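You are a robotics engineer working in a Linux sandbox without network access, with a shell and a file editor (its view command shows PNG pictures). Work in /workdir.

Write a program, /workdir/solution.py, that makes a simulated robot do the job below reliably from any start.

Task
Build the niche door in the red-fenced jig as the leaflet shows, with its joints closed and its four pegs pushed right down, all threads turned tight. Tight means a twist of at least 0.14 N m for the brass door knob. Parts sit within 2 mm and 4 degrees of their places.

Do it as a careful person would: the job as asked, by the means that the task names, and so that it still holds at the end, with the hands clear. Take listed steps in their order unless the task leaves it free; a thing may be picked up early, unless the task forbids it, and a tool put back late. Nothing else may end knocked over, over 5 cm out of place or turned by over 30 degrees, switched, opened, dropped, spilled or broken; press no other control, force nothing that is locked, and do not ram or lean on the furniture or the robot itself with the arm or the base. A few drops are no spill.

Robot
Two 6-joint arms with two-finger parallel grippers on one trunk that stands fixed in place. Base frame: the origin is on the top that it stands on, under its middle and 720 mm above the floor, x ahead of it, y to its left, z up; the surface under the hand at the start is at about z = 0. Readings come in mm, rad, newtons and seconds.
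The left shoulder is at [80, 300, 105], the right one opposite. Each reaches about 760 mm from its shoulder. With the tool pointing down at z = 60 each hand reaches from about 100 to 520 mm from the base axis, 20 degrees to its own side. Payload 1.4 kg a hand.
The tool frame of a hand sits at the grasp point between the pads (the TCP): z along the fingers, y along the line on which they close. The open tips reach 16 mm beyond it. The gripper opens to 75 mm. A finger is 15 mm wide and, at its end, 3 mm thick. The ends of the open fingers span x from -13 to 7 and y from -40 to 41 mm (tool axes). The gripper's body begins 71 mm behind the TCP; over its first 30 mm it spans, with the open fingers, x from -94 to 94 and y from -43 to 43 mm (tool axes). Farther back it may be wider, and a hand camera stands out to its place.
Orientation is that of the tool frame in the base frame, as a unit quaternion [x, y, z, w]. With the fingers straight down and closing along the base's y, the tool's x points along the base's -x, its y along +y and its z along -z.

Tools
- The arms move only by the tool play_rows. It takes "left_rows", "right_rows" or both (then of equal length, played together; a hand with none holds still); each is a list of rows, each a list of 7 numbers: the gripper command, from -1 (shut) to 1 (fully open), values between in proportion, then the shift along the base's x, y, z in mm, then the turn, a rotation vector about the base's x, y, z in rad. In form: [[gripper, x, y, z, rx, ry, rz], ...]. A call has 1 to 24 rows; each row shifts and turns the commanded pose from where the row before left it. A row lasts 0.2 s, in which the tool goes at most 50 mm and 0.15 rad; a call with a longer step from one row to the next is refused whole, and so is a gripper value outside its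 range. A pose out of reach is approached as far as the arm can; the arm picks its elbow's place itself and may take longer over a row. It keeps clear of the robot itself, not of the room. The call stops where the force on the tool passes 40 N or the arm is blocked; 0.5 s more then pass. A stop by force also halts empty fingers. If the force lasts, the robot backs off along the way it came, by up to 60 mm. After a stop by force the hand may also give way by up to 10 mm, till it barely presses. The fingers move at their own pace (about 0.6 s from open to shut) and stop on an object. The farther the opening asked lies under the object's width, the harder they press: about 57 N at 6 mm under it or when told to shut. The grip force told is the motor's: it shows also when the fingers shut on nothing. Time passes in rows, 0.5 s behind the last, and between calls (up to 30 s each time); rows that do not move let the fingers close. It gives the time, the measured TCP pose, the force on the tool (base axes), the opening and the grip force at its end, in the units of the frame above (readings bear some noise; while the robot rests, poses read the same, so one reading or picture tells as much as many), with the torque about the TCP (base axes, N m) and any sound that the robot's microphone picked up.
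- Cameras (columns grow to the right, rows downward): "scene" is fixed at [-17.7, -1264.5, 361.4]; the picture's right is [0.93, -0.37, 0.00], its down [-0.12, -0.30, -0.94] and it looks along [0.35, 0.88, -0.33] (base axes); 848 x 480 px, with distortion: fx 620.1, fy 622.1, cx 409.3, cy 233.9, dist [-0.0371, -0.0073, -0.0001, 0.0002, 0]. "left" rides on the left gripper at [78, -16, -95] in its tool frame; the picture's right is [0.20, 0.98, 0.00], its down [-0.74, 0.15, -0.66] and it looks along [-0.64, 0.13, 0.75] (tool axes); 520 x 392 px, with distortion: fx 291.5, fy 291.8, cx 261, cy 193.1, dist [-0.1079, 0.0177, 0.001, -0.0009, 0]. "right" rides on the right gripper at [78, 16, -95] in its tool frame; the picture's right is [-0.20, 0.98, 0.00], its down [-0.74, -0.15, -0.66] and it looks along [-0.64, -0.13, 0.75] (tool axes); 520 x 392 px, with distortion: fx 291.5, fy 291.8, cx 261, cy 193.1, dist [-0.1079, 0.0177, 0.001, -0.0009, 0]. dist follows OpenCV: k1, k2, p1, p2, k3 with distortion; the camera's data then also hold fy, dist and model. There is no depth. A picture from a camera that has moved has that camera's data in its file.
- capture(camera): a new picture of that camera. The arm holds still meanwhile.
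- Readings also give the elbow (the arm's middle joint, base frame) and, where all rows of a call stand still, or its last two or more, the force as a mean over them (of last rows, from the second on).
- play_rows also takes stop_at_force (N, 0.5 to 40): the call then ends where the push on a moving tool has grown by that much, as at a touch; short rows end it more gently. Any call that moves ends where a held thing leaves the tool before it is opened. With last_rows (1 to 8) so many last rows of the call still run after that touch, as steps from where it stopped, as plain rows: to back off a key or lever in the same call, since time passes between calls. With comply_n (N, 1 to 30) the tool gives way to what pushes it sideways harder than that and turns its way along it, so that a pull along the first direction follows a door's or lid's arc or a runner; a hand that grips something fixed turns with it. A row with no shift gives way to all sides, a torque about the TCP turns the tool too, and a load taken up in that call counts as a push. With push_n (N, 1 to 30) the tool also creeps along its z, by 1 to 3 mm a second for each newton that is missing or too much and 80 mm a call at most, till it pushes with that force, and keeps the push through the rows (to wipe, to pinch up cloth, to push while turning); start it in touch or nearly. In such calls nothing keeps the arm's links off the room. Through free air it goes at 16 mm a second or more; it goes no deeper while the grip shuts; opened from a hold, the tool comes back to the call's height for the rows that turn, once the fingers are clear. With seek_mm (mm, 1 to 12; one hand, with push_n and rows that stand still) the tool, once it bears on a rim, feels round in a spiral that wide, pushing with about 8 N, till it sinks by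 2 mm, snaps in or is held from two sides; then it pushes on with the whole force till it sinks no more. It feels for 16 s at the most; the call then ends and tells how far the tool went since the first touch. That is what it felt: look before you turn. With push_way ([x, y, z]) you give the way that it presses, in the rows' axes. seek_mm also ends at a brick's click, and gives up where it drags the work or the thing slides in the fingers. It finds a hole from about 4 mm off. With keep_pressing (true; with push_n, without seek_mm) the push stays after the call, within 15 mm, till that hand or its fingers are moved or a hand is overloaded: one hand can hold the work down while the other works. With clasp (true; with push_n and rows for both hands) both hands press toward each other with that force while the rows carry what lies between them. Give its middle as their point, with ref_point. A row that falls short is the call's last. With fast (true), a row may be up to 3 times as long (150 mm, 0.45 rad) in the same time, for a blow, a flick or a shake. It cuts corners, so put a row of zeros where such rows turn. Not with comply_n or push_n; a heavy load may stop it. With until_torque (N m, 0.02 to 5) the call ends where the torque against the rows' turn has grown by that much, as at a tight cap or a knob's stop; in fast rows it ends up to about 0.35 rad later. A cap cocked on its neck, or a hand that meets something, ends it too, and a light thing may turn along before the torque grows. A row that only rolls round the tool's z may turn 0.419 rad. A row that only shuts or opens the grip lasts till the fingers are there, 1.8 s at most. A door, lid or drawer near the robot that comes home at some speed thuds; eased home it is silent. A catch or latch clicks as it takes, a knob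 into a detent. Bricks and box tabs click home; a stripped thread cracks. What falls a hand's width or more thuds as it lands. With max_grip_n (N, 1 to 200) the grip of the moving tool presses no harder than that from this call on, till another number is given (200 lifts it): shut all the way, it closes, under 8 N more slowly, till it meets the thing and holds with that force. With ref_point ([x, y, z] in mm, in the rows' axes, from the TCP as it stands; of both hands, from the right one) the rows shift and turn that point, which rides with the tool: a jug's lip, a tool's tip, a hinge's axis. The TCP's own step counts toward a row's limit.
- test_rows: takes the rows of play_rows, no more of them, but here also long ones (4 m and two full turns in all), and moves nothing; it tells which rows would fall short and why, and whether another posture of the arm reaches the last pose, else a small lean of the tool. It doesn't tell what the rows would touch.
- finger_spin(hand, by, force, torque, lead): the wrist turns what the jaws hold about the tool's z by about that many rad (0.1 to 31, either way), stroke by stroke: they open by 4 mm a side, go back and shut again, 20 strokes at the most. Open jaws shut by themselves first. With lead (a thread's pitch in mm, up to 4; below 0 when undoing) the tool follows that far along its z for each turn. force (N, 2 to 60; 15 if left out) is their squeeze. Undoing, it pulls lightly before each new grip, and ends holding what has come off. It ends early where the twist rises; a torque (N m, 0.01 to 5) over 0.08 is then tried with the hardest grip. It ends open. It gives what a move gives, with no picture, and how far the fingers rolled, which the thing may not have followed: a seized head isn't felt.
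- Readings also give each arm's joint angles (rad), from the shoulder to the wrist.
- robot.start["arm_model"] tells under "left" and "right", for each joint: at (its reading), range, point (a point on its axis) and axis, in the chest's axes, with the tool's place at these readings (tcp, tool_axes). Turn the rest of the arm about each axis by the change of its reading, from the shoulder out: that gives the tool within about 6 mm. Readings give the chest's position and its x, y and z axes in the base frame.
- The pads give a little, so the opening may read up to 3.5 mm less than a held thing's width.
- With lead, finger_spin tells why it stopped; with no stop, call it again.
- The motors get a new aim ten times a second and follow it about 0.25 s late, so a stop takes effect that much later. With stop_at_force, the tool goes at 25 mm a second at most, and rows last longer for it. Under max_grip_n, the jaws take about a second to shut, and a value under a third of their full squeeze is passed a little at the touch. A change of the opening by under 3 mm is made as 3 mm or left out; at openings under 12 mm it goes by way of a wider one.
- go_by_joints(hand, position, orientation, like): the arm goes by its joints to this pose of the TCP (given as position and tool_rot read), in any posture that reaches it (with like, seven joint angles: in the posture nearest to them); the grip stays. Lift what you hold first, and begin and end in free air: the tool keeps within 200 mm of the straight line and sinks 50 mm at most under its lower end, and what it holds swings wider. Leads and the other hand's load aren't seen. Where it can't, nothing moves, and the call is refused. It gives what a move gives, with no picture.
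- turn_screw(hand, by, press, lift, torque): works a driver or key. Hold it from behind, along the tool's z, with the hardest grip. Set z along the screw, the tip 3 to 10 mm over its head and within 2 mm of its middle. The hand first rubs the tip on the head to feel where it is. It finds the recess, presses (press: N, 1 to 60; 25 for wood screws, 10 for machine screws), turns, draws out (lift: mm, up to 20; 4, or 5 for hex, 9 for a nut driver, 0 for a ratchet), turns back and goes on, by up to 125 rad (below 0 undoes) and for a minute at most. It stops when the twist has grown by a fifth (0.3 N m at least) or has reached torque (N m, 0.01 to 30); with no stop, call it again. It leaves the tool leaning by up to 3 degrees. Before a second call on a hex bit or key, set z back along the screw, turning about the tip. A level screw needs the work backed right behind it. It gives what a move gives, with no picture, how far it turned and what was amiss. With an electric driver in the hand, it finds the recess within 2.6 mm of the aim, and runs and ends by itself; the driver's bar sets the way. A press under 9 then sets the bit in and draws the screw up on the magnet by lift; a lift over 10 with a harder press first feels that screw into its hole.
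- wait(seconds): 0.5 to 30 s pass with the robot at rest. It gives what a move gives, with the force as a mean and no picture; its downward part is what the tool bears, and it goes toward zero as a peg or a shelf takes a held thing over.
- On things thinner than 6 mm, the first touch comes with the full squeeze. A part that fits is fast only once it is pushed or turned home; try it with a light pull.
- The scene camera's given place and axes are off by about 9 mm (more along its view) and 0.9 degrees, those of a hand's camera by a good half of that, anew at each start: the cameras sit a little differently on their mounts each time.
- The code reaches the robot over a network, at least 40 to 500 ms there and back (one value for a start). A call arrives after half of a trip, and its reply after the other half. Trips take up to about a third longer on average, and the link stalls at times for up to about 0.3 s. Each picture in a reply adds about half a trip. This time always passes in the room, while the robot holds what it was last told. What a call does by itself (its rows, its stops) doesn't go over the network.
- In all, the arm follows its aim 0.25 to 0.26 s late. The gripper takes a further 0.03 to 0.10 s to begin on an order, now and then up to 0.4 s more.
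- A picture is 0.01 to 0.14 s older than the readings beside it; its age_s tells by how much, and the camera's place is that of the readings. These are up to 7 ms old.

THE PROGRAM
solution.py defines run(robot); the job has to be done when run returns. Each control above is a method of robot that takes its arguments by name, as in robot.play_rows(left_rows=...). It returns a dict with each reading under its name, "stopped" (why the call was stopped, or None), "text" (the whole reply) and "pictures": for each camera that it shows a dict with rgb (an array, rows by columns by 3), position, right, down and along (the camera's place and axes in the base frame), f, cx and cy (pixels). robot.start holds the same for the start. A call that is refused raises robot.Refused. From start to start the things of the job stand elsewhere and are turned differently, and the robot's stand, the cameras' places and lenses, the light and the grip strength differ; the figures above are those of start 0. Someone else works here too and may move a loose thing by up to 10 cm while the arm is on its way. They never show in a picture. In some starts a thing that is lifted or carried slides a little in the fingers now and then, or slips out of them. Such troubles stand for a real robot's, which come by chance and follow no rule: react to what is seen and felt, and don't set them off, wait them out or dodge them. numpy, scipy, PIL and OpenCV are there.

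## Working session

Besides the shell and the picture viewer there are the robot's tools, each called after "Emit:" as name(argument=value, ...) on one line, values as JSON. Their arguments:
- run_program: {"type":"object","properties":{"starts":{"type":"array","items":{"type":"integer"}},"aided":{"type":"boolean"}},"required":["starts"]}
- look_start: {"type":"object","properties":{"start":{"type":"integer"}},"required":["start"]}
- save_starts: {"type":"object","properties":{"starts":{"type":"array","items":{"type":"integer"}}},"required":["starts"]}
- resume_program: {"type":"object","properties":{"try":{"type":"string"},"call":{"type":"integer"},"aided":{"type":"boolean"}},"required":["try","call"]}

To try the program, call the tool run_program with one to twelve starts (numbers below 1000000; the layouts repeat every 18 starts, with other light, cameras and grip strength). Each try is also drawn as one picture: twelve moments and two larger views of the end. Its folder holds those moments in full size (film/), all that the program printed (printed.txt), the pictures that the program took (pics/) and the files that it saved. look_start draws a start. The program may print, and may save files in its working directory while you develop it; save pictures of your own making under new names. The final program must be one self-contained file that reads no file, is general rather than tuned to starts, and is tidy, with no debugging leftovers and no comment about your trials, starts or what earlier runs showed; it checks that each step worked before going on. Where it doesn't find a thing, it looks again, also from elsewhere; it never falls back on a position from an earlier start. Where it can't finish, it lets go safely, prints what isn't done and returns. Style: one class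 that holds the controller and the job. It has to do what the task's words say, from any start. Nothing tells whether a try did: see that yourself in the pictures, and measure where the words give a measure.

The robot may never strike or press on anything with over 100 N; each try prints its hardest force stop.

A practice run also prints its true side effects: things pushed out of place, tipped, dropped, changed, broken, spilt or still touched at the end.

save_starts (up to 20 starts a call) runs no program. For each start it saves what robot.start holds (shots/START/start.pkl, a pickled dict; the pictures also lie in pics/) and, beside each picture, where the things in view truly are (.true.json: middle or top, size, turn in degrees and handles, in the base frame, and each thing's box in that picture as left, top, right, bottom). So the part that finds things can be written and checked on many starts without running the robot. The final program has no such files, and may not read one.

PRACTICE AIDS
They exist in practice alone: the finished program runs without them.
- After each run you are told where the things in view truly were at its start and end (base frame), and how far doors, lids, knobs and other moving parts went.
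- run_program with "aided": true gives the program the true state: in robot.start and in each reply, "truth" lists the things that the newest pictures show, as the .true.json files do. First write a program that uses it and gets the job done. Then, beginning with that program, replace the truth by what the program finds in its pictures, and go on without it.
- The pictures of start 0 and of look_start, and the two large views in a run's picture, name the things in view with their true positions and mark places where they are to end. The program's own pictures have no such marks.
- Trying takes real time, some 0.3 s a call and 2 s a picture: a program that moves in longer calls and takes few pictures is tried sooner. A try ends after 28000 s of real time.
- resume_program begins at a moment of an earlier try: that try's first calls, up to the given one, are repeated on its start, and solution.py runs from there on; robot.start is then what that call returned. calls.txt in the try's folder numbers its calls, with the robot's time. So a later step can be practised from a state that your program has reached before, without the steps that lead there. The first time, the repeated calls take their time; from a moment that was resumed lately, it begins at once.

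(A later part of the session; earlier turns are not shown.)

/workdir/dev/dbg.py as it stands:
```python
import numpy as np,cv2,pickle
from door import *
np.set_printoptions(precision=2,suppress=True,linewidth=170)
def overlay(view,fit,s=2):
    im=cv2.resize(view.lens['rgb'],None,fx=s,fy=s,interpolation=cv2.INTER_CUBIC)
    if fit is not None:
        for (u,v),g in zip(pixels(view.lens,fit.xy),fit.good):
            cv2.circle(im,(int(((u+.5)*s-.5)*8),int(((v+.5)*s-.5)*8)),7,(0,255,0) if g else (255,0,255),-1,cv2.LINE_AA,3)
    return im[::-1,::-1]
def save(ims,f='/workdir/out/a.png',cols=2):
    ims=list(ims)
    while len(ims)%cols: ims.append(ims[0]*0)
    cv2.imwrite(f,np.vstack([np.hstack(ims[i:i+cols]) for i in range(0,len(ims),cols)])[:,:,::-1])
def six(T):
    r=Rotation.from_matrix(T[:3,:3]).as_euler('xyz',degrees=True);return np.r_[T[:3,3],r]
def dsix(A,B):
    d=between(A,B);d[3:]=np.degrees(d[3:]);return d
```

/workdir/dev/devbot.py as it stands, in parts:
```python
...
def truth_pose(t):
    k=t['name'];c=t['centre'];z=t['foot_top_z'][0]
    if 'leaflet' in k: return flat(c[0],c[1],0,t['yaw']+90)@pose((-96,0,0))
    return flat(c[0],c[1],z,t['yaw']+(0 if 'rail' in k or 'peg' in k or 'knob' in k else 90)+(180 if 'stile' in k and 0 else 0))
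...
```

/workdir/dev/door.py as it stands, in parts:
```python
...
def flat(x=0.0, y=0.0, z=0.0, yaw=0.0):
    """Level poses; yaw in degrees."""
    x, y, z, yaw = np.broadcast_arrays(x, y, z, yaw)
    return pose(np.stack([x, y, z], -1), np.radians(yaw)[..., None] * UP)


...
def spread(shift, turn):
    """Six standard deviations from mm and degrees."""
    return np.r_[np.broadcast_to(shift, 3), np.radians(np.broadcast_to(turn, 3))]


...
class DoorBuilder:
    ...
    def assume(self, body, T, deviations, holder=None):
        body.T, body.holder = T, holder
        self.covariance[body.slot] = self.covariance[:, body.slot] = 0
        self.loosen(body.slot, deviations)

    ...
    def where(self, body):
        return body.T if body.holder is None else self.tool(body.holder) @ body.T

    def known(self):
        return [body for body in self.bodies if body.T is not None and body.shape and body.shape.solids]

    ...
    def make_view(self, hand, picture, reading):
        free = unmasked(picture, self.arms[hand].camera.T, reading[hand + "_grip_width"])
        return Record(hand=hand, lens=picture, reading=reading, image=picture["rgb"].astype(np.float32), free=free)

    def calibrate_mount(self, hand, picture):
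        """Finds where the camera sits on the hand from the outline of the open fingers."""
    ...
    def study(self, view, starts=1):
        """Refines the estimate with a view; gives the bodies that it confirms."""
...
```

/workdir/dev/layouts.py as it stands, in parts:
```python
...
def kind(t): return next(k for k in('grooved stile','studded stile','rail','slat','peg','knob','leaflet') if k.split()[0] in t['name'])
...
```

View /workdir/out/a.png

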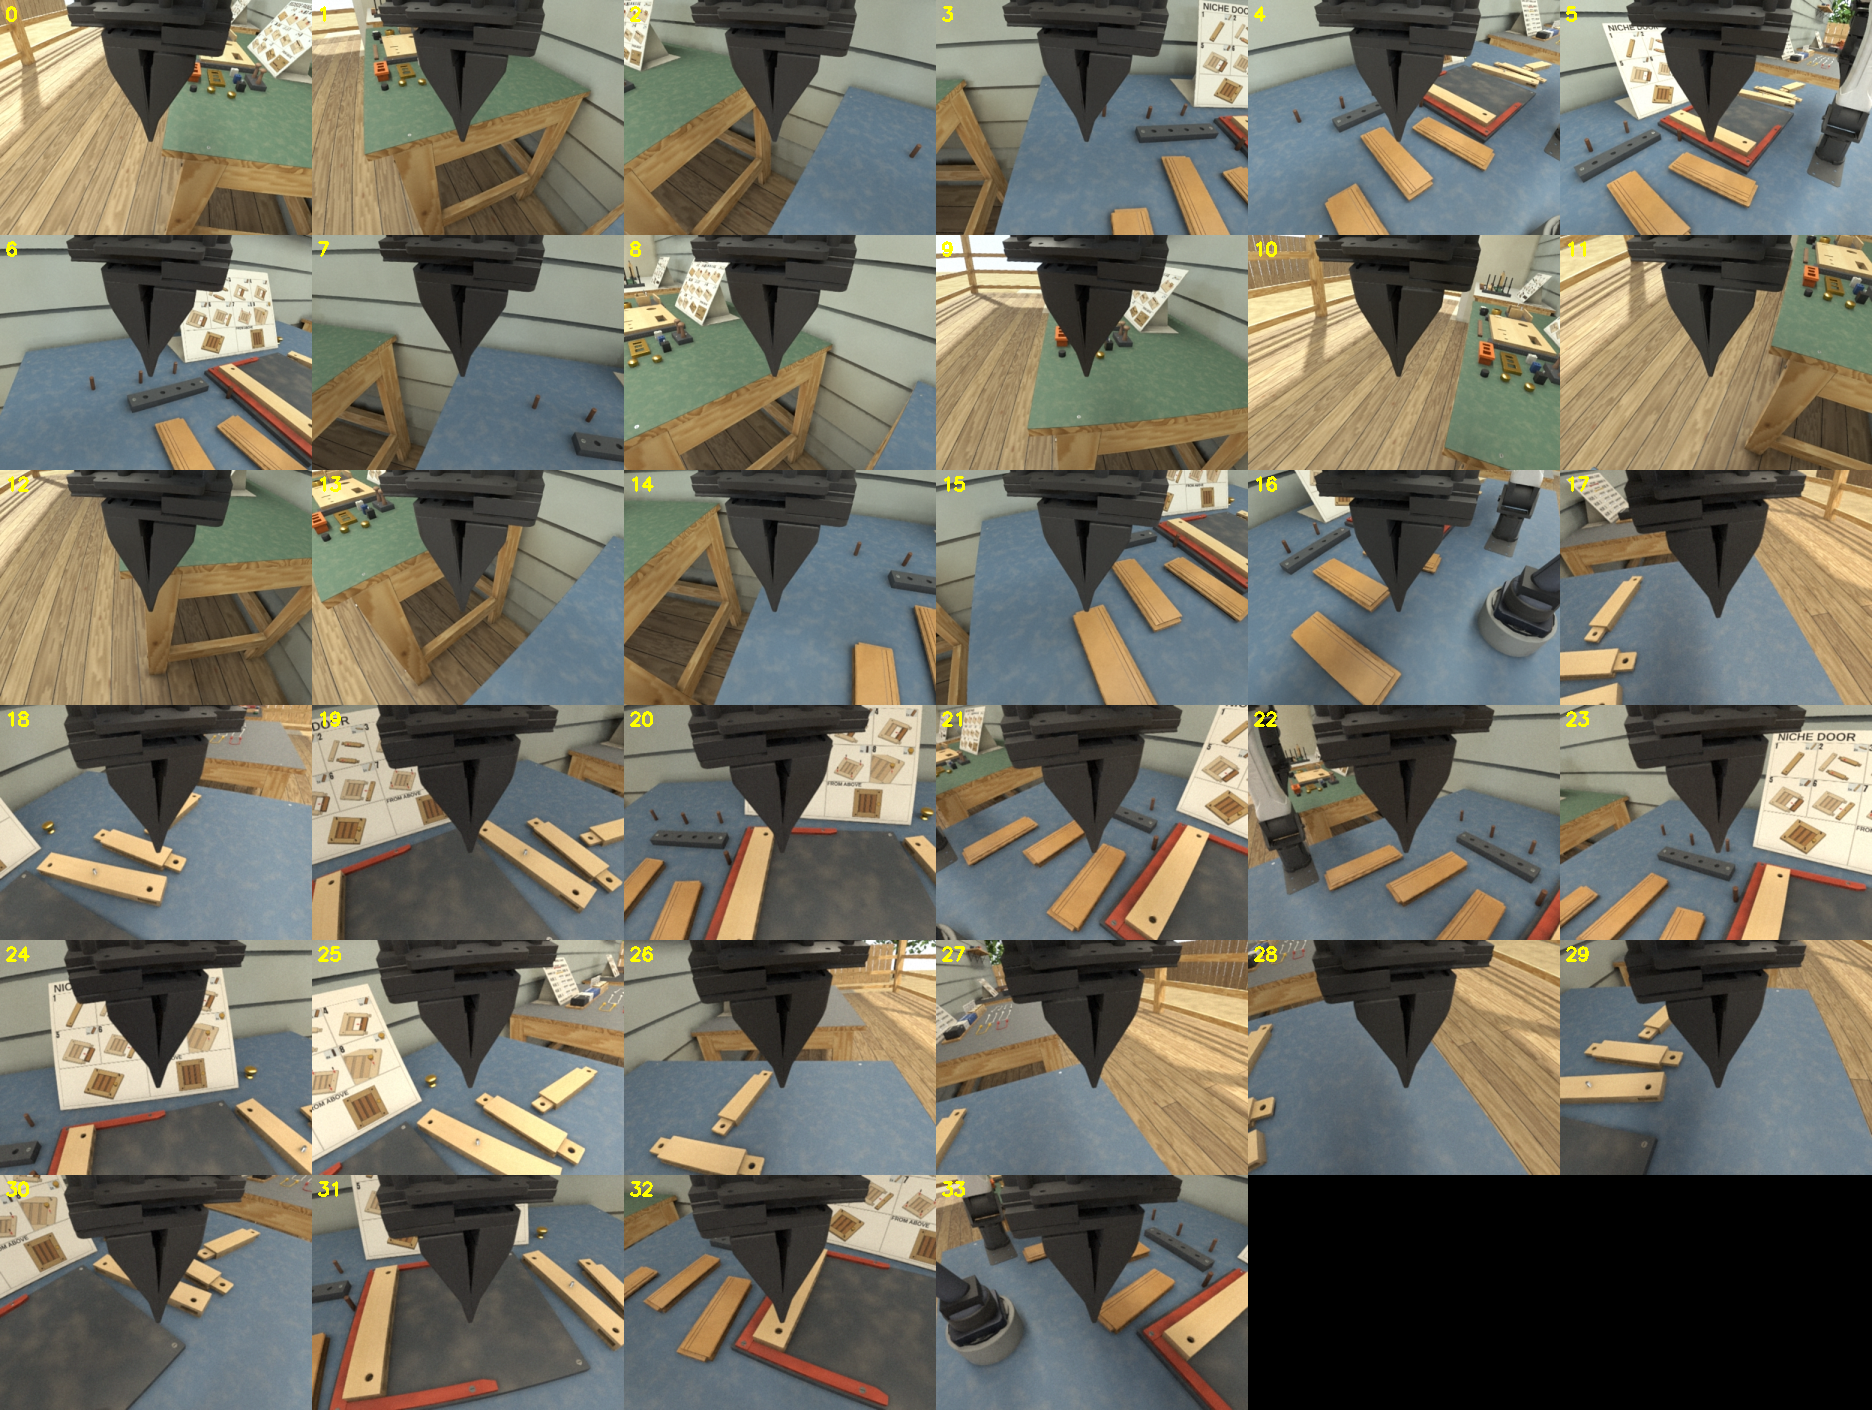

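Emit:
run_program(starts=[19,20,22,23,24,25,26,27], aided=true)

```text
start 19: the program ran to its end; ended at 137 s after 75 calls; force stops 0; side effects: none; picture: runs/020_start19/film.png
truly, at the start (base frame, mm): studded door stile middle [228.0, -526.0, 15.0], turned -88.0 degrees; door rail middle [238.0, -805.0, 10.0], turned 177.0 degrees; door rail middle [341.0, -691.0, 10.0], turned -25.0 degrees; beadboard slat middle [203.0, -74.0, 8.0], turned 89.0 degrees; beadboard slat middle [206.0, 8.0, 8.0], turned -83.0 degrees; beadboard slat middle [329.0, 160.0, 8.0], turned 6.0 degrees; walnut peg middle [502.0, 151.0, 18.0], turned -124.0 degrees; walnut peg middle [543.0, 18.0, 18.0], turned -115.0 degrees; walnut peg middle [495.0, -24.0, 18.0], turned -19.0 degrees; walnut peg middle [384.0, -14.0, 18.0], turned -79.0 degrees; brass door knob middle [457.0, -536.0, 14.0], turned 179.0 degrees; grooved door stile middle [340.0, -167.0, 22.0], turned -90.0 degrees; leaflet middle [617.0, -303.0, 133.0], turned -86.0 degrees
truly, at the end (base frame, mm): studded door stile middle [228.0, -526.0, 15.0], turned -88.0 degrees; door rail middle [238.0, -805.0, 10.0], turned 177.0 degrees; door rail middle [341.0, -691.0, 10.0], turned -25.0 degrees; beadboard slat middle [203.0, -74.0, 8.0], turned 89.0 degrees; beadboard slat middle [206.0, 8.0, 8.0], turned -83.0 degrees; beadboard slat middle [329.0, 160.0, 8.0], turned 6.0 degrees; walnut peg middle [502.0, 151.0, 18.0], turned -124.0 degrees; walnut peg middle [543.0, 18.0, 18.0], turned -115.0 degrees; walnut peg middle [495.0, -24.0, 18.0], turned -19.0 degrees; walnut peg middle [384.0, -14.0, 18.0], turned -79.0 degrees; brass door knob middle [457.0, -536.0, 14.0], turned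 179.0 degrees; grooved door stile middle [340.0, -167.0, 22.0], turned -90.0 degrees
[True, True] 13

start 20: the program ran to its end; ended at 151 s after 74 calls; force stops 0; side effects: none; picture: runs/020_start20/film.png
truly, at the start (base frame, mm): studded door stile middle [240.0, -141.0, 15.0], turned -86.0 degrees; door rail middle [344.0, -229.0, 10.0], turned 6.0 degrees; door rail middle [343.0, -370.0, 10.0], turned 30.0 degrees; beadboard slat middle [311.0, 326.0, 8.0], turned -82.0 degrees; beadboard slat middle [191.0, 435.0, 8.0], turned -105.0 degrees; beadboard slat middle [241.0, 635.0, 8.0], turned 47.0 degrees; walnut peg middle [489.0, 517.0, 18.0], turned -22.0 degrees; walnut peg middle [470.0, 443.0, 18.0], turned 76.0 degrees; walnut peg middle [579.0, 314.0, 18.0], turned 32.0 degrees; walnut peg middle [515.0, 317.0, 18.0], turned 107.0 degrees; brass door knob middle [516.0, -228.0, 14.0], turned -48.0 degrees; grooved door stile middle [340.0, 233.0, 22.0], turned -90.0 degrees; leaflet middle [621.0, 66.0, 133.0], turned -102.0 degrees
truly, at the end (base frame, mm): studded door stile middle [240.0, -141.0, 15.0], turned -86.0 degrees; door rail middle [344.0, -229.0, 10.0], turned 6.0 degrees; door rail middle [343.0, -370.0, 10.0], turned 30.0 degrees; beadboard slat middle [311.0, 326.0, 8.0], turned -82.0 degrees; beadboard slat middle [191.0, 435.0, 8.0], turned -105.0 degrees; beadboard slat middle [241.0, 635.0, 8.0], turned 47.0 degrees; walnut peg middle [489.0, 517.0, 18.0], turned -22.0 degrees; walnut peg middle [470.0, 443.0, 18.0], turned 76.0 degrees; walnut peg middle [579.0, 314.0, 18.0], turned 32.0 degrees; walnut peg middle [515.0, 317.0, 18.0], turned 107.0 degrees; brass door knob middle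 [516.0, -228.0, 14.0], turned -48.0 degrees; grooved door stile middle [340.0, 233.0, 22.0], turned -90.0 degrees
[True, True] 13

start 22: the program ran to its end; ended at 143 s after 75 calls; force stops 0; side effects: none; picture: runs/020_start22/film.png
truly, at the start (base frame, mm): studded door stile middle [306.0, -113.0, 15.0], turned -94.0 degrees; door rail middle [290.0, -199.0, 10.0], turned -1.0 degrees; door rail middle [271.0, -377.0, 10.0], turned -44.0 degrees; beadboard slat middle [262.0, 339.0, 8.0], turned -102.0 degrees; beadboard slat middle [272.0, 437.0, 8.0], turned -90.0 degrees; beadboard slat middle [171.0, 584.0, 8.0], turned -39.0 degrees; walnut peg middle [393.0, 553.0, 18.0], turned -126.0 degrees; walnut peg middle [586.0, 384.0, 18.0], turned 30.0 degrees; walnut peg middle [484.0, 303.0, 18.0], turned -44.0 degrees; walnut peg middle [400.0, 414.0, 18.0], turned -87.0 degrees; brass door knob middle [597.0, -220.0, 14.0], turned 16.0 degrees; grooved door stile middle [340.0, 233.0, 22.0], turned -90.0 degrees
truly, at the end (base frame, mm): studded door stile middle [306.0, -113.0, 15.0], turned -94.0 degrees; door rail middle [290.0, -199.0, 10.0], turned -1.0 degrees; door rail middle [271.0, -377.0, 10.0], turned -44.0 degrees; beadboard slat middle [262.0, 339.0, 8.0], turned -102.0 degrees; beadboard slat middle [272.0, 437.0, 8.0], turned -90.0 degrees; beadboard slat middle [171.0, 584.0, 8.0], turned -39.0 degrees; walnut peg middle [393.0, 553.0, 18.0], turned -126.0 degrees; walnut peg middle [586.0, 384.0, 18.0], turned 30.0 degrees; walnut peg middle [484.0, 303.0, 18.0], turned -44.0 degrees; walnut peg middle [400.0, 414.0, 18.0], turned -87.0 degrees; brass door knob middle [597.0, -220.0, 14.0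], turned 16.0 degrees; grooved door stile middle [340.0, 233.0, 22.0], turned -90.0 degrees
[True, True] 13

start 23: the program ran to its end; ended at 153 s after 74 calls; force stops 0; side effects: none; picture: runs/020_start23/film.png
truly, at the start (base frame, mm): studded door stile middle [296.0, -95.0, 15.0], turned -91.0 degrees; door rail middle [287.0, -178.0, 10.0], turned -8.0 degrees; door rail middle [393.0, -263.0, 10.0], turned 0.0 degrees; beadboard slat middle [333.0, 365.0, 8.0], turned -79.0 degrees; beadboard slat middle [147.0, 488.0, 8.0], turned -32.0 degrees; beadboard slat middle [412.0, 564.0, 8.0], turned 68.0 degrees; walnut peg middle [281.0, 432.0, 18.0], turned 106.0 degrees; walnut peg middle [500.0, 360.0, 18.0], turned 80.0 degrees; brass door knob middle [269.0, -359.0, 14.0], turned 128.0 degrees; grooved door stile middle [340.0, 233.0, 22.0], turned -90.0 degrees; leaflet middle [610.0, 16.0, 133.0], turned -88.0 degrees
truly, at the end (base frame, mm): studded door stile middle [296.0, -95.0, 15.0], turned -91.0 degrees; door rail middle [287.0, -178.0, 10.0], turned -8.0 degrees; door rail middle [393.0, -263.0, 10.0], turned 0.0 degrees; beadboard slat middle [333.0, 365.0, 8.0], turned -79.0 degrees; beadboard slat middle [147.0, 488.0, 8.0], turned -32.0 degrees; beadboard slat middle [412.0, 564.0, 8.0], turned 68.0 degrees; brass door knob middle [269.0, -359.0, 14.0], turned 128.0 degrees; grooved door stile middle [340.0, 233.0, 22.0], turned -90.0 degrees
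[True, True] 13

start 24: the program ran to its end; ended at 134 s after 75 calls; force stops 0; side effects: none; picture: runs/020_start24/film.png
truly, at the start (base frame, mm): studded door stile middle [450.0, -155.0, 15.0], turned -89.0 degrees; door rail middle [237.0, -245.0, 10.0], turned 2.0 degrees; door rail middle [322.0, -412.0, 10.0], turned 111.0 degrees; beadboard slat middle [439.0, 553.0, 8.0], turned -165.0 degrees; beadboard slat middle [279.0, 308.0, 8.0], turned -112.0 degrees; beadboard slat middle [255.0, 529.0, 8.0], turned 20.0 degrees; walnut peg middle [489.0, 349.0, 18.0], turned -150.0 degrees; walnut peg middle [492.0, 391.0, 18.0], turned 131.0 degrees; walnut peg middle [440.0, 345.0, 24.0], turned -90.0 degrees; walnut peg middle [395.0, 243.0, 18.0], turned -17.0 degrees; brass door knob middle [385.0, -240.0, 14.0], turned -127.0 degrees; grooved door stile middle [340.0, 183.0, 22.0], turned -90.0 degrees; leaflet middle [630.0, 184.0, 133.0], turned -94.0 degrees
truly, at the end (base frame, mm): studded door stile middle [450.0, -155.0, 15.0], turned -89.0 degrees; door rail middle [237.0, -245.0, 10.0], turned 2.0 degrees; door rail middle [322.0, -412.0, 10.0], turned 111.0 degrees; beadboard slat middle [439.0, 553.0, 8.0], turned -165.0 degrees; beadboard slat middle [279.0, 308.0, 8.0], turned -112.0 degrees; beadboard slat middle [255.0, 529.0, 8.0], turned 20.0 degrees; walnut peg middle [489.0, 349.0, 18.0], turned -150.0 degrees; walnut peg middle [492.0, 391.0, 18.0], turned 131.0 degrees; walnut peg middle [440.0, 345.0, 24.0], turned -90.0 degrees; walnut peg middle [395.0, 243.0, 18.0], turned -17.0 degrees; brass door knob middle [385.0, -240.0, 14.0], turned -127.0 degrees; grooved door stile middle [340.0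, 183.0, 22.0], turned -90.0 degrees
[True, True] 13

start 25: the program ran to its end; ended at 130 s after 74 calls; force stops 0; side effects: none; picture: runs/020_start25/film.png
truly, at the start (base frame, mm): studded door stile middle [392.0, -106.0, 15.0], turned -89.0 degrees; door rail middle [341.0, -182.0, 10.0], turned -7.0 degrees; door rail middle [322.0, -394.0, 10.0], turned 81.0 degrees; beadboard slat middle [284.0, 334.0, 8.0], turned -87.0 degrees; beadboard slat middle [228.0, 438.0, 8.0], turned -75.0 degrees; beadboard slat middle [127.0, 574.0, 8.0], turned 78.0 degrees; walnut peg middle [464.0, 454.0, 18.0], turned -101.0 degrees; walnut peg middle [587.0, 360.0, 18.0], turned -64.0 degrees; walnut peg middle [511.0, 298.0, 18.0], turned 66.0 degrees; walnut peg middle [472.0, 361.0, 18.0], turned -79.0 degrees; brass door knob middle [524.0, -327.0, 14.0], turned 21.0 degrees; grooved door stile middle [340.0, 233.0, 22.0], turned -90.0 degrees
truly, at the end (base frame, mm): studded door stile middle [392.0, -106.0, 15.0], turned -89.0 degrees; door rail middle [341.0, -182.0, 10.0], turned -7.0 degrees; door rail middle [322.0, -394.0, 10.0], turned 81.0 degrees; beadboard slat middle [284.0, 334.0, 8.0], turned -87.0 degrees; beadboard slat middle [228.0, 438.0, 8.0], turned -75.0 degrees; beadboard slat middle [127.0, 574.0, 8.0], turned 78.0 degrees; walnut peg middle [464.0, 454.0, 18.0], turned -101.0 degrees; walnut peg middle [587.0, 360.0, 18.0], turned -64.0 degrees; walnut peg middle [511.0, 298.0, 18.0], turned 66.0 degrees; walnut peg middle [472.0, 361.0, 18.0], turned -79.0 degrees; brass door knob middle [524.0, -327.0, 14.0], turned 21.0 degrees; grooved door stile middle [340.0, 233.0, 22.0], turned -90.0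 degrees
[True, True] 13

start 26: the program ran to its end; ended at 165 s after 74 calls; force stops 0; side effects: none; picture: runs/020_start26/film.png
truly, at the start (base frame, mm): studded door stile middle [284.0, -138.0, 15.0], turned -101.0 degrees; door rail middle [535.0, -303.0, 10.0], turned -33.0 degrees; door rail middle [232.0, -314.0, 10.0], turned -177.0 degrees; beadboard slat middle [237.0, 336.0, 8.0], turned -102.0 degrees; beadboard slat middle [331.0, 488.0, 8.0], turned -76.0 degrees; beadboard slat middle [329.0, 597.0, 8.0], turned -101.0 degrees; walnut peg middle [563.0, 498.0, 18.0], turned 139.0 degrees; walnut peg middle [464.0, 411.0, 18.0], turned -175.0 degrees; walnut peg middle [530.0, 412.0, 18.0], turned -61.0 degrees; walnut peg middle [402.0, 307.0, 18.0], turned -71.0 degrees; brass door knob middle [461.0, -163.0, 14.0], turned -19.0 degrees; grooved door stile middle [340.0, 233.0, 22.0], turned -90.0 degrees; leaflet middle [588.0, 91.0, 133.0], turned -91.0 degrees
truly, at the end (base frame, mm): studded door stile middle [284.0, -138.0, 15.0], turned -101.0 degrees; door rail middle [535.0, -303.0, 10.0], turned -33.0 degrees; door rail middle [232.0, -314.0, 10.0], turned -177.0 degrees; beadboard slat middle [237.0, 336.0, 8.0], turned -102.0 degrees; beadboard slat middle [331.0, 488.0, 8.0], turned -76.0 degrees; beadboard slat middle [329.0, 597.0, 8.0], turned -101.0 degrees; walnut peg middle [563.0, 498.0, 18.0], turned 139.0 degrees; walnut peg middle [464.0, 411.0, 18.0], turned -175.0 degrees; walnut peg middle [530.0, 412.0, 18.0], turned -61.0 degrees; walnut peg middle [402.0, 307.0, 18.0], turned -71.0 degrees; brass door knob middle [461.0, -163.0, 14.0], turned -19.0 degrees; grooved door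 stile middle [340.0, 233.0, 22.0], turned -90.0 degrees
[True, True] 13

start 27: the program ran to its end; ended at 148 s after 75 calls; force stops 0; side effects: none; picture: runs/020_start27/film.png
truly, at the start (base frame, mm): studded door stile middle [356.0, -128.0, 15.0], turned -94.0 degrees; door rail middle [236.0, -248.0, 10.0], turned 9.0 degrees; door rail middle [567.0, -257.0, 10.0], turned 80.0 degrees; beadboard slat middle [254.0, 328.0, 8.0], turned -91.0 degrees; beadboard slat middle [273.0, 413.0, 8.0], turned -81.0 degrees; beadboard slat middle [315.0, 600.0, 8.0], turned 52.0 degrees; walnut peg middle [294.0, 499.0, 18.0], turned -31.0 degrees; walnut peg middle [508.0, 364.0, 18.0], turned -159.0 degrees; walnut peg middle [411.0, 335.0, 18.0], turned -30.0 degrees; walnut peg middle [421.0, 293.0, 18.0], turned -137.0 degrees; brass door knob middle [367.0, -353.0, 14.0], turned -111.0 degrees; grooved door stile middle [340.0, 233.0, 22.0], turned -90.0 degrees; leaflet middle [610.0, 119.0, 133.0], turned -91.0 degrees
truly, at the end (base frame, mm): studded door stile middle [356.0, -128.0, 15.0], turned -94.0 degrees; door rail middle [236.0, -248.0, 10.0], turned 9.0 degrees; door rail middle [567.0, -257.0, 10.0], turned 80.0 degrees; beadboard slat middle [254.0, 328.0, 8.0], turned -91.0 degrees; beadboard slat middle [273.0, 413.0, 8.0], turned -81.0 degrees; beadboard slat middle [315.0, 600.0, 8.0], turned 52.0 degrees; walnut peg middle [294.0, 499.0, 18.0], turned -31.0 degrees; walnut peg middle [508.0, 364.0, 18.0], turned -159.0 degrees; walnut peg middle [411.0, 335.0, 18.0], turned -30.0 degrees; walnut peg middle [421.0, 293.0, 18.0], turned -137.0 degrees; brass door knob middle [367.0, -353.0, 14.0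], turned -111.0 degrees; grooved door stile middle [340.0, 233.0, 22.0], turned -90.0 degrees
[True, True] 13
```

Emit:
run_program(starts=[28,29,30,31,32,33,34,35], aided=true)

```text
start 28: the program ran to its end; ended at 140 s after 75 calls; force stops 0; side effects: none; picture: runs/021_start28/film.png
truly, at the start (base frame, mm): studded door stile middle [274.0, -395.0, 15.0], turned -90.0 degrees; door rail middle [334.0, -682.0, 10.0], turned -137.0 degrees; door rail middle [251.0, -503.0, 10.0], turned -26.0 degrees; beadboard slat middle [298.0, 55.0, 8.0], turned -103.0 degrees; beadboard slat middle [395.0, 266.0, 8.0], turned 178.0 degrees; beadboard slat middle [297.0, 339.0, 8.0], turned 179.0 degrees; walnut peg middle [537.0, 51.0, 18.0], turned -45.0 degrees; walnut peg middle [358.0, 125.0, 18.0], turned -41.0 degrees; walnut peg middle [416.0, 106.0, 18.0], turned 26.0 degrees; walnut peg middle [428.0, -7.0, 18.0], turned 46.0 degrees; brass door knob middle [680.0, -480.0, 14.0], turned -40.0 degrees; leaflet middle [625.0, -216.0, 133.0], turned -79.0 degrees; grooved door stile middle [340.0, -67.0, 22.0], turned -90.0 degrees
truly, at the end (base frame, mm): studded door stile middle [274.0, -395.0, 15.0], turned -90.0 degrees; door rail middle [334.0, -682.0, 10.0], turned -137.0 degrees; door rail middle [251.0, -503.0, 10.0], turned -26.0 degrees; beadboard slat middle [298.0, 55.0, 8.0], turned -103.0 degrees; beadboard slat middle [395.0, 266.0, 8.0], turned 178.0 degrees; beadboard slat middle [297.0, 339.0, 8.0], turned 179.0 degrees; walnut peg middle [537.0, 51.0, 18.0], turned -45.0 degrees; walnut peg middle [358.0, 125.0, 18.0], turned -41.0 degrees; walnut peg middle [416.0, 106.0, 18.0], turned 26.0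 degrees; walnut peg middle [428.0, -7.0, 18.0], turned 46.0 degrees; brass door knob middle [680.0, -480.0, 14.0], turned -40.0 degrees
[True, True] 13

start 29: the program ran to its end; ended at 146 s after 75 calls; force stops 0; side effects: none; picture: runs/021_start29/film.png
truly, at the start (base frame, mm): studded door stile middle [433.0, -79.0, 15.0], turned 91.0 degrees; door rail middle [300.0, -235.0, 10.0], turned 37.0 degrees; door rail middle [387.0, -411.0, 10.0], turned -170.0 degrees; beadboard slat middle [229.0, 332.0, 8.0], turned 79.0 degrees; beadboard slat middle [242.0, 455.0, 8.0], turned -71.0 degrees; beadboard slat middle [344.0, 629.0, 8.0], turned 67.0 degrees; walnut peg middle [566.0, 481.0, 18.0], turned 63.0 degrees; walnut peg middle [389.0, 431.0, 18.0], turned 103.0 degrees; walnut peg middle [502.0, 287.0, 18.0], turned -167.0 degrees; walnut peg middle [464.0, 325.0, 18.0], turned 57.0 degrees; brass door knob middle [552.0, -342.0, 14.0], turned -52.0 degrees; grooved door stile middle [340.0, 233.0, 22.0], turned -90.0 degrees; leaflet middle [665.0, 175.0, 133.0], turned -89.0 degrees
truly, at the end (base frame, mm): studded door stile middle [433.0, -79.0, 15.0], turned 91.0 degrees; door rail middle [300.0, -235.0, 10.0], turned 37.0 degrees; door rail middle [387.0, -411.0, 10.0], turned -170.0 degrees; beadboard slat middle [229.0, 332.0, 8.0], turned 79.0 degrees; beadboard slat middle [242.0, 455.0, 8.0], turned -71.0 degrees; beadboard slat middle [344.0, 629.0, 8.0], turned 67.0 degrees; walnut peg middle [566.0, 481.0, 18.0], turned 63.0 degrees; walnut peg middle [389.0, 431.0, 18.0], turned 103.0 degrees; walnut peg middle [502.0, 287.0, 18.0], turned -167.0 degrees; walnut peg middle [464.0, 325.0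, 18.0], turned 57.0 degrees; brass door knob middle [552.0, -342.0, 14.0], turned -52.0 degrees; grooved door stile middle [340.0, 233.0, 22.0], turned -90.0 degrees
[True, True] 13

start 30: the program ran to its end; ended at 143 s after 75 calls; force stops 0; side effects: none; picture: runs/021_start30/film.png
truly, at the start (base frame, mm): studded door stile middle [355.0, -90.0, 15.0], turned 89.0 degrees; door rail middle [215.0, -264.0, 10.0], turned -41.0 degrees; door rail middle [546.0, -277.0, 10.0], turned 89.0 degrees; beadboard slat middle [217.0, 336.0, 8.0], turned -103.0 degrees; beadboard slat middle [318.0, 431.0, 8.0], turned -90.0 degrees; beadboard slat middle [210.0, 520.0, 8.0], turned 80.0 degrees; walnut peg middle [406.0, 540.0, 18.0], turned -155.0 degrees; walnut peg middle [469.0, 431.0, 18.0], turned 139.0 degrees; walnut peg middle [475.0, 360.0, 18.0], turned -141.0 degrees; walnut peg middle [414.0, 350.0, 18.0], turned -102.0 degrees; brass door knob middle [391.0, -321.0, 14.0], turned 81.0 degrees; grooved door stile middle [340.0, 233.0, 22.0], turned -90.0 degrees; leaflet middle [608.0, 181.0, 133.0], turned -92.0 degrees
truly, at the end (base frame, mm): studded door stile middle [355.0, -90.0, 15.0], turned 89.0 degrees; door rail middle [215.0, -264.0, 10.0], turned -41.0 degrees; door rail middle [546.0, -277.0, 10.0], turned 89.0 degrees; beadboard slat middle [217.0, 336.0, 8.0], turned -103.0 degrees; beadboard slat middle [318.0, 431.0, 8.0], turned -90.0 degrees; beadboard slat middle [210.0, 520.0, 8.0], turned 80.0 degrees; walnut peg middle [406.0, 540.0, 18.0], turned -155.0 degrees; walnut peg middle [469.0, 431.0, 18.0], turned 139.0 degrees; walnut peg middle [475.0, 360.0, 18.0], turned -141.0 degrees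; walnut peg middle [414.0, 350.0, 18.0], turned -102.0 degrees; brass door knob middle [391.0, -321.0, 14.0], turned 81.0 degrees; grooved door stile middle [340.0, 233.0, 22.0], turned -90.0 degrees
[True, True] 13

start 31: the program ran to its end; ended at 143 s after 74 calls; force stops 0; side effects: none; picture: runs/021_start31/film.png
truly, at the start (base frame, mm): studded door stile middle [242.0, -95.0, 15.0], turned -103.0 degrees; door rail middle [223.0, -203.0, 10.0], turned 0.0 degrees; door rail middle [366.0, -357.0, 10.0], turned 152.0 degrees; beadboard slat middle [227.0, 346.0, 8.0], turned -87.0 degrees; beadboard slat middle [323.0, 462.0, 8.0], turned -92.0 degrees; beadboard slat middle [303.0, 594.0, 8.0], turned 135.0 degrees; walnut peg middle [558.0, 500.0, 18.0], turned 119.0 degrees; walnut peg middle [503.0, 393.0, 18.0], turned -73.0 degrees; walnut peg middle [467.0, 394.0, 18.0], turned 151.0 degrees; walnut peg middle [479.0, 427.0, 18.0], turned 40.0 degrees; brass door knob middle [409.0, -205.0, 14.0], turned 53.0 degrees; grooved door stile middle [340.0, 233.0, 22.0], turned -90.0 degrees
truly, at the end (base frame, mm): studded door stile middle [242.0, -95.0, 15.0], turned -103.0 degrees; door rail middle [223.0, -203.0, 10.0], turned 0.0 degrees; door rail middle [366.0, -357.0, 10.0], turned 152.0 degrees; beadboard slat middle [227.0, 346.0, 8.0], turned -87.0 degrees; beadboard slat middle [323.0, 462.0, 8.0], turned -92.0 degrees; beadboard slat middle [303.0, 594.0, 8.0], turned 135.0 degrees; walnut peg middle [558.0, 500.0, 18.0], turned 119.0 degrees; walnut peg middle [503.0, 393.0, 18.0], turned -73.0 degrees; walnut peg middle [467.0, 394.0, 18.0], turned 151.0 degrees; walnut peg middle [479.0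, 427.0, 18.0], turned 40.0 degrees; brass door knob middle [409.0, -205.0, 14.0], turned 53.0 degrees; grooved door stile middle [340.0, 233.0, 22.0], turned -90.0 degrees
[True, True] 13

start 32: the program ran to its end; ended at 143 s after 74 calls; force stops 0; side effects: none; picture: runs/021_start32/film.png
truly, at the start (base frame, mm): studded door stile middle [592.0, -640.0, 15.0], turned -58.0 degrees; door rail middle [296.0, -534.0, 10.0], turned -6.0 degrees; door rail middle [149.0, -655.0, 10.0], turned 9.0 degrees; beadboard slat middle [288.0, 52.0, 8.0], turned -93.0 degrees; beadboard slat middle [530.0, 160.0, 8.0], turned -177.0 degrees; beadboard slat middle [223.0, 228.0, 8.0], turned 81.0 degrees; walnut peg middle [440.0, 175.0, 24.0], turned -90.0 degrees; walnut peg middle [440.0, 135.0, 24.0], turned -90.0 degrees; walnut peg middle [494.0, 9.0, 18.0], turned 78.0 degrees; walnut peg middle [373.0, -1.0, 18.0], turned -12.0 degrees; brass door knob middle [506.0, -512.0, 14.0], turned -107.0 degrees; grooved door stile middle [340.0, -67.0, 22.0], turned -90.0 degrees
truly, at the end (base frame, mm): studded door stile middle [592.0, -640.0, 15.0], turned -58.0 degrees; door rail middle [296.0, -534.0, 10.0], turned -6.0 degrees; door rail middle [149.0, -655.0, 10.0], turned 9.0 degrees; beadboard slat middle [288.0, 52.0, 8.0], turned -93.0 degrees; beadboard slat middle [530.0, 160.0, 8.0], turned -177.0 degrees; beadboard slat middle [223.0, 228.0, 8.0], turned 81.0 degrees; walnut peg middle [440.0, 175.0, 24.0], turned -90.0 degrees; walnut peg middle [440.0, 135.0, 24.0], turned -90.0 degrees; walnut peg middle [494.0, 9.0, 18.0], turned 78.0 degrees; walnut peg middle [373.0, -1.0, 18.0], turned -12.0 degrees;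 brass door knob middle [506.0, -512.0, 14.0], turned -107.0 degrees
[True, True] 13

start 33: the program ran to its end; ended at 175 s after 74 calls; force stops 0; side effects: none; picture: runs/021_start33/film.png
truly, at the start (base frame, mm): studded door stile middle [308.0, -86.0, 15.0], turned -87.0 degrees; door rail middle [200.0, -181.0, 10.0], turned -2.0 degrees; door rail middle [327.0, -341.0, 10.0], turned 85.0 degrees; beadboard slat middle [226.0, 342.0, 8.0], turned -104.0 degrees; beadboard slat middle [295.0, 440.0, 8.0], turned -89.0 degrees; beadboard slat middle [371.0, 599.0, 8.0], turned -32.0 degrees; walnut peg middle [498.0, 548.0, 18.0], turned -107.0 degrees; walnut peg middle [548.0, 356.0, 18.0], turned -5.0 degrees; walnut peg middle [344.0, 305.0, 18.0], turned -89.0 degrees; walnut peg middle [374.0, 324.0, 18.0], turned -58.0 degrees; brass door knob middle [479.0, -221.0, 14.0], turned 19.0 degrees; grooved door stile middle [340.0, 233.0, 22.0], turned -90.0 degrees; leaflet middle [624.0, 53.0, 133.0], turned -101.0 degrees
truly, at the end (base frame, mm): studded door stile middle [308.0, -86.0, 15.0], turned -87.0 degrees; door rail middle [200.0, -181.0, 10.0], turned -2.0 degrees; door rail middle [327.0, -341.0, 10.0], turned 85.0 degrees; beadboard slat middle [226.0, 342.0, 8.0], turned -104.0 degrees; beadboard slat middle [295.0, 440.0, 8.0], turned -89.0 degrees; beadboard slat middle [371.0, 599.0, 8.0], turned -32.0 degrees; walnut peg middle [498.0, 548.0, 18.0], turned -107.0 degrees; walnut peg middle [548.0, 356.0, 18.0], turned -5.0 degrees; walnut peg middle [344.0, 305.0, 18.0], turned -89.0 degrees; walnut peg middle [374.0, 324.0, 18.0], turned -58.0 degrees; brass door knob middle [479.0, -221.0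, 14.0], turned 19.0 degrees; grooved door stile middle [340.0, 233.0, 22.0], turned -90.0 degrees
[True, True] 13

start 34: the program ran to its end; ended at 136 s after 74 calls; force stops 0; side effects: none; picture: runs/021_start34/film.png
truly, at the start (base frame, mm): studded door stile middle [543.0, -224.0, 15.0], turned 161.0 degrees; door rail middle [360.0, -397.0, 10.0], turned 177.0 degrees; door rail middle [358.0, -152.0, 10.0], turned 10.0 degrees; beadboard slat middle [300.0, 346.0, 8.0], turned -83.0 degrees; beadboard slat middle [508.0, 497.0, 8.0], turned 173.0 degrees; beadboard slat middle [272.0, 492.0, 8.0], turned -167.0 degrees; walnut peg middle [440.0, 475.0, 24.0], turned -90.0 degrees; walnut peg middle [387.0, 427.0, 18.0], turned 7.0 degrees; walnut peg middle [411.0, 400.0, 18.0], turned 26.0 degrees; walnut peg middle [499.0, 303.0, 18.0], turned 44.0 degrees; brass door knob middle [517.0, 25.0, 14.0], turned -15.0 degrees; grooved door stile middle [340.0, 233.0, 22.0], turned -90.0 degrees
truly, at the end (base frame, mm): studded door stile middle [543.0, -224.0, 15.0], turned 161.0 degrees; door rail middle [360.0, -397.0, 10.0], turned 177.0 degrees; door rail middle [358.0, -152.0, 10.0], turned 10.0 degrees; beadboard slat middle [300.0, 346.0, 8.0], turned -83.0 degrees; beadboard slat middle [508.0, 497.0, 8.0], turned 173.0 degrees; beadboard slat middle [272.0, 492.0, 8.0], turned -167.0 degrees; walnut peg middle [440.0, 475.0, 24.0], turned -90.0 degrees; walnut peg middle [387.0, 427.0, 18.0], turned 7.0 degrees; walnut peg middle [411.0, 400.0, 18.0], turned 26.0 degrees; walnut peg middle [499.0, 303.0, 18.0], turned 44.0 degrees; brass door knob middle [517.0, 25.0, 14.0], turned -15.0 degrees; grooved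 door stile middle [340.0, 233.0, 22.0], turned -90.0 degrees
[True, True] 13

start 35: the program ran to its end; ended at 148 s after 75 calls; force stops 0; side effects: none; picture: runs/021_start35/film.png
truly, at the start (base frame, mm): studded door stile middle [337.0, -498.0, 15.0], turned -96.0 degrees; door rail middle [267.0, -588.0, 10.0], turned -3.0 degrees; door rail middle [375.0, -773.0, 10.0], turned -80.0 degrees; beadboard slat middle [199.0, -74.0, 8.0], turned -76.0 degrees; beadboard slat middle [261.0, 37.0, 8.0], turned 90.0 degrees; beadboard slat middle [273.0, 160.0, 8.0], turned 122.0 degrees; walnut peg middle [484.0, 88.0, 5.0], turned -87.0 degrees; walnut peg middle [378.0, -5.0, 18.0], turned 108.0 degrees; walnut peg middle [358.0, -56.0, 18.0], turned 17.0 degrees; walnut peg middle [313.0, -68.0, 18.0], turned 69.0 degrees; brass door knob middle [507.0, -429.0, 14.0], turned 47.0 degrees; grooved door stile middle [340.0, -167.0, 22.0], turned -90.0 degrees; leaflet middle [650.0, -234.0, 133.0], turned -90.0 degrees
truly, at the end (base frame, mm): studded door stile middle [337.0, -498.0, 15.0], turned -96.0 degrees; door rail middle [267.0, -588.0, 10.0], turned -3.0 degrees; door rail middle [375.0, -773.0, 10.0], turned -80.0 degrees; beadboard slat middle [199.0, -74.0, 8.0], turned -76.0 degrees; beadboard slat middle [261.0, 37.0, 8.0], turned 90.0 degrees; beadboard slat middle [273.0, 160.0, 8.0], turned 122.0 degrees; walnut peg middle [484.0, 88.0, 5.0], turned -87.0 degrees; walnut peg middle [378.0, -5.0, 18.0], turned 108.0 degrees; walnut peg middle [358.0, -56.0, 18.0], turned 17.0 degrees; walnut peg middle [313.0, -68.0, 18.0], turned 69.0 degrees; brass door knob middle [507.0, -429.0, 14.0], turned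 47.0 degrees; grooved door stile middle [340.0, -167.0, 22.0], turned -90.0 degrees
[True, True] 13
```

```bash
cd /workdir/dev; cat > data.py <<'EOF'
import glob,pickle
from devbot import *
from layouts import kind
def folder(s): return sorted(glob.glob(f'/workdir/runs/0[12]*_start{s}'))[0]
def load(s):
    d=folder(s);V=[pickle.load(open(f,'rb')) for f in sorted(glob.glob(d+'/v*.pkl'))]
    return pickle.load(open(d+'/start.pkl','rb')),V,pickle.load(open(d+'/truth.pkl','rb'))
EOF
python - <<'EOF'
from data import *
ims=[]
for s in range(18,36):
    st,V,T=load(s);y=[t for t in T if 'grooved' in t['name']][0]['centre'][1]
    for i in ((23,25) if y<0 else (7,24)):
        im=cv2.resize(V[i][1]['rgb'][::-1,::-1].copy(),(312,235),interpolation=cv2.INTER_AREA);cv2.putText(im,str(s),(5,20),0,.6,(255,255,0),2);ims.append(im)
    print(s,[(t['centre'][:2],t['yaw'],t['size']) for t in T if 'leaf' in t['name']])
save(ims,cols=6)
EOF
```

```text
18 [([630.0, -311.0], -94.0, [420.0, 193.0, 265.0])]
19 [([617.0, -303.0], -86.0, [420.0, 193.0, 265.0])]
20 [([621.0, 66.0], -102.0, [420.0, 193.0, 265.0])]
21 [([657.0, -241.0], -94.0, [420.0, 193.0, 265.0])]
22 [([632.0, 134.0], -95.0, [420.0, 193.0, 265.0])]
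23 [([610.0, 16.0], -88.0, [420.0, 193.0, 265.0])]
24 [([630.0, 184.0], -94.0, [420.0, 193.0, 265.0])]
25 [([647.0, 104.0], -92.0, [420.0, 193.0, 265.0])]
26 [([588.0, 91.0], -91.0, [420.0, 193.0, 265.0])]
27 [([610.0, 119.0], -91.0, [420.0, 193.0, 265.0])]
28 [([625.0, -216.0], -79.0, [420.0, 193.0, 265.0])]
29 [([665.0, 175.0], -89.0, [420.0, 193.0, 265.0])]
30 [([608.0, 181.0], -92.0, [420.0, 193.0, 265.0])]
31 [([636.0, 130.0], -98.0, [420.0, 193.0, 265.0])]
32 [([664.0, -197.0], -89.0, [420.0, 193.0, 265.0])]
33 [([624.0, 53.0], -101.0, [420.0, 193.0, 265.0])]
34 [([659.0, 146.0], -91.0, [420.0, 193.0, 265.0])]
35 [([650.0, -234.0], -90.0, [420.0, 193.0, 265.0])]
```

View /workdir/out/a.png

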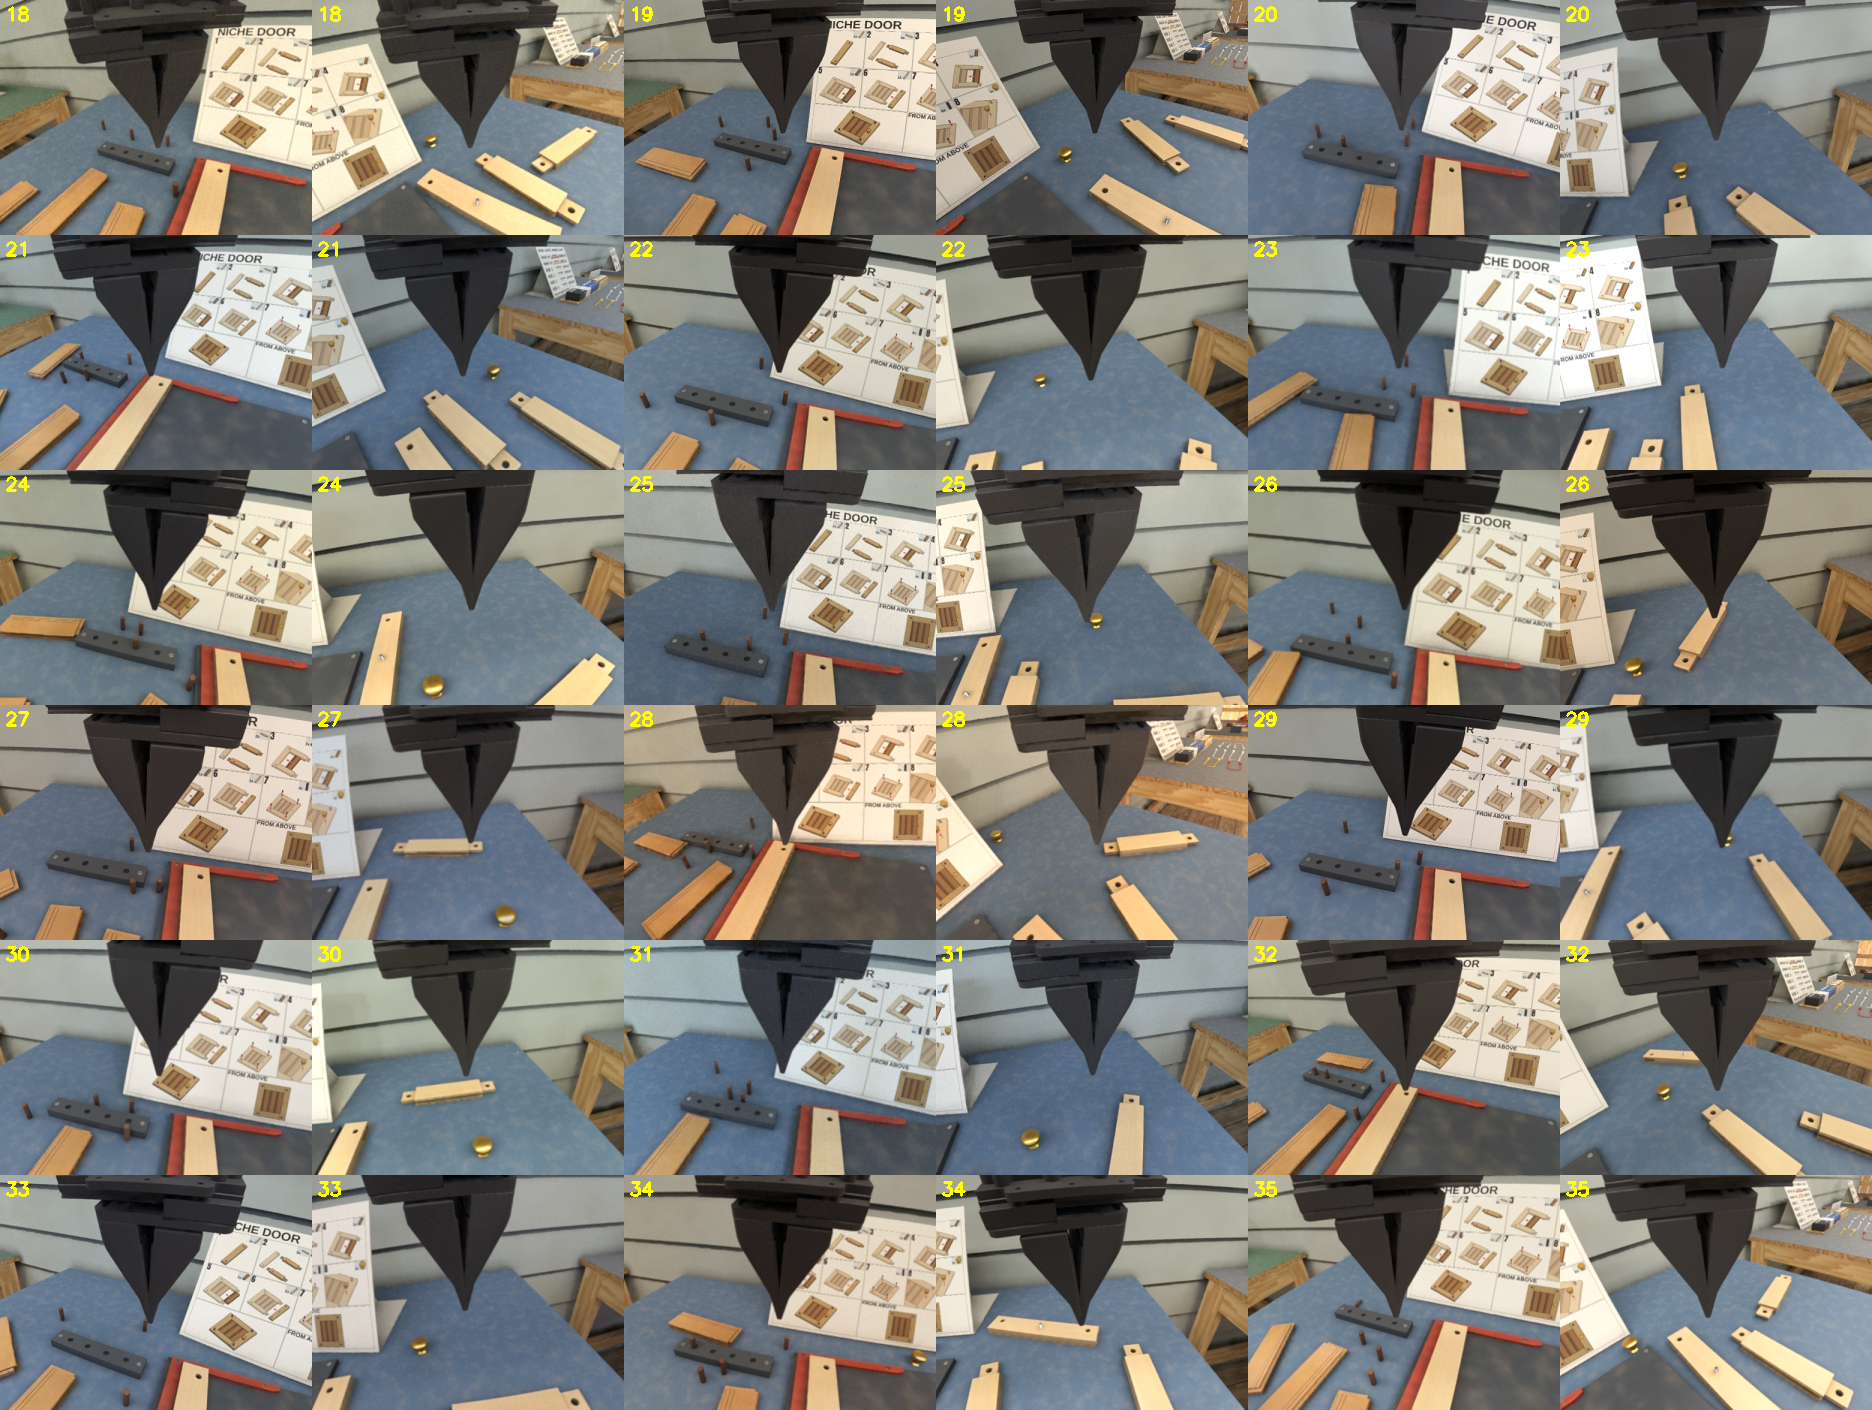

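```bash
cd /workdir/dev; cat >> data.py <<'EOF'
class Fake:
    def __init__(s,st): s.start=st
def offline(s,cls=DoorBuilder):
    st,V,T=load(s);b=cls(Fake(st))
    for h in HANDS: b.calibrate_mount(h,st['pictures'][h])
    return b,[b.make_view(h,l,r) for h,l,r in V],T
def with_truth(b,T):
    for t in T:
        p=next(p for p in b.bodies if p.T is None and p.kind.split()[0] in t['name'])
        b.assume(p,truth_pose(t),spread((.5,.5,.1),(.05,.05,.5)))
    b.assume(b.jig,b.grooved.T@flat(0,0,-12,0),spread((.5,.5,0),(0,0,.2)));b.grooved.T=b.jig.T@flat(0,0,12,180)
EOF
cat > c1.py <<'EOF'
from data import *
import multiprocessing as mp
def job(s):
    b,V,T=offline(s);with_truth(b,T);out=[]
    for rep in range(2):
        for i,v in enumerate(V):
            ok=b.study(v,6 if rep==0 else 1)
            if rep and ok: out.append((i,b.where(b.arms[v.hand].camera),[(x.kind,x.T) for x in b.known()],[x.kind for x in ok]))
    pickle.dump(out,open(f'/workdir/out/cal{s}.pkl','wb'));return s,len(out)
if __name__=='__main__':
    print(mp.Pool(2).map(job,range(18,36)))
EOF
export OMP_NUM_THREADS=1 OPENBLAS_NUM_THREADS=1; time python c1.py
```

```text
[(18, 26), (19, 26), (20, 29), (21, 28), (22, 30), (23, 28), (24, 29), (25, 28), (26, 26), (27, 22), (28, 30), (29, 29), (30, 26), (31, 28), (32, 26), (33, 27), (34, 28), (35, 25)]
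real	2m32.726s
user	4m34.296s
sys	0m1.114s
```

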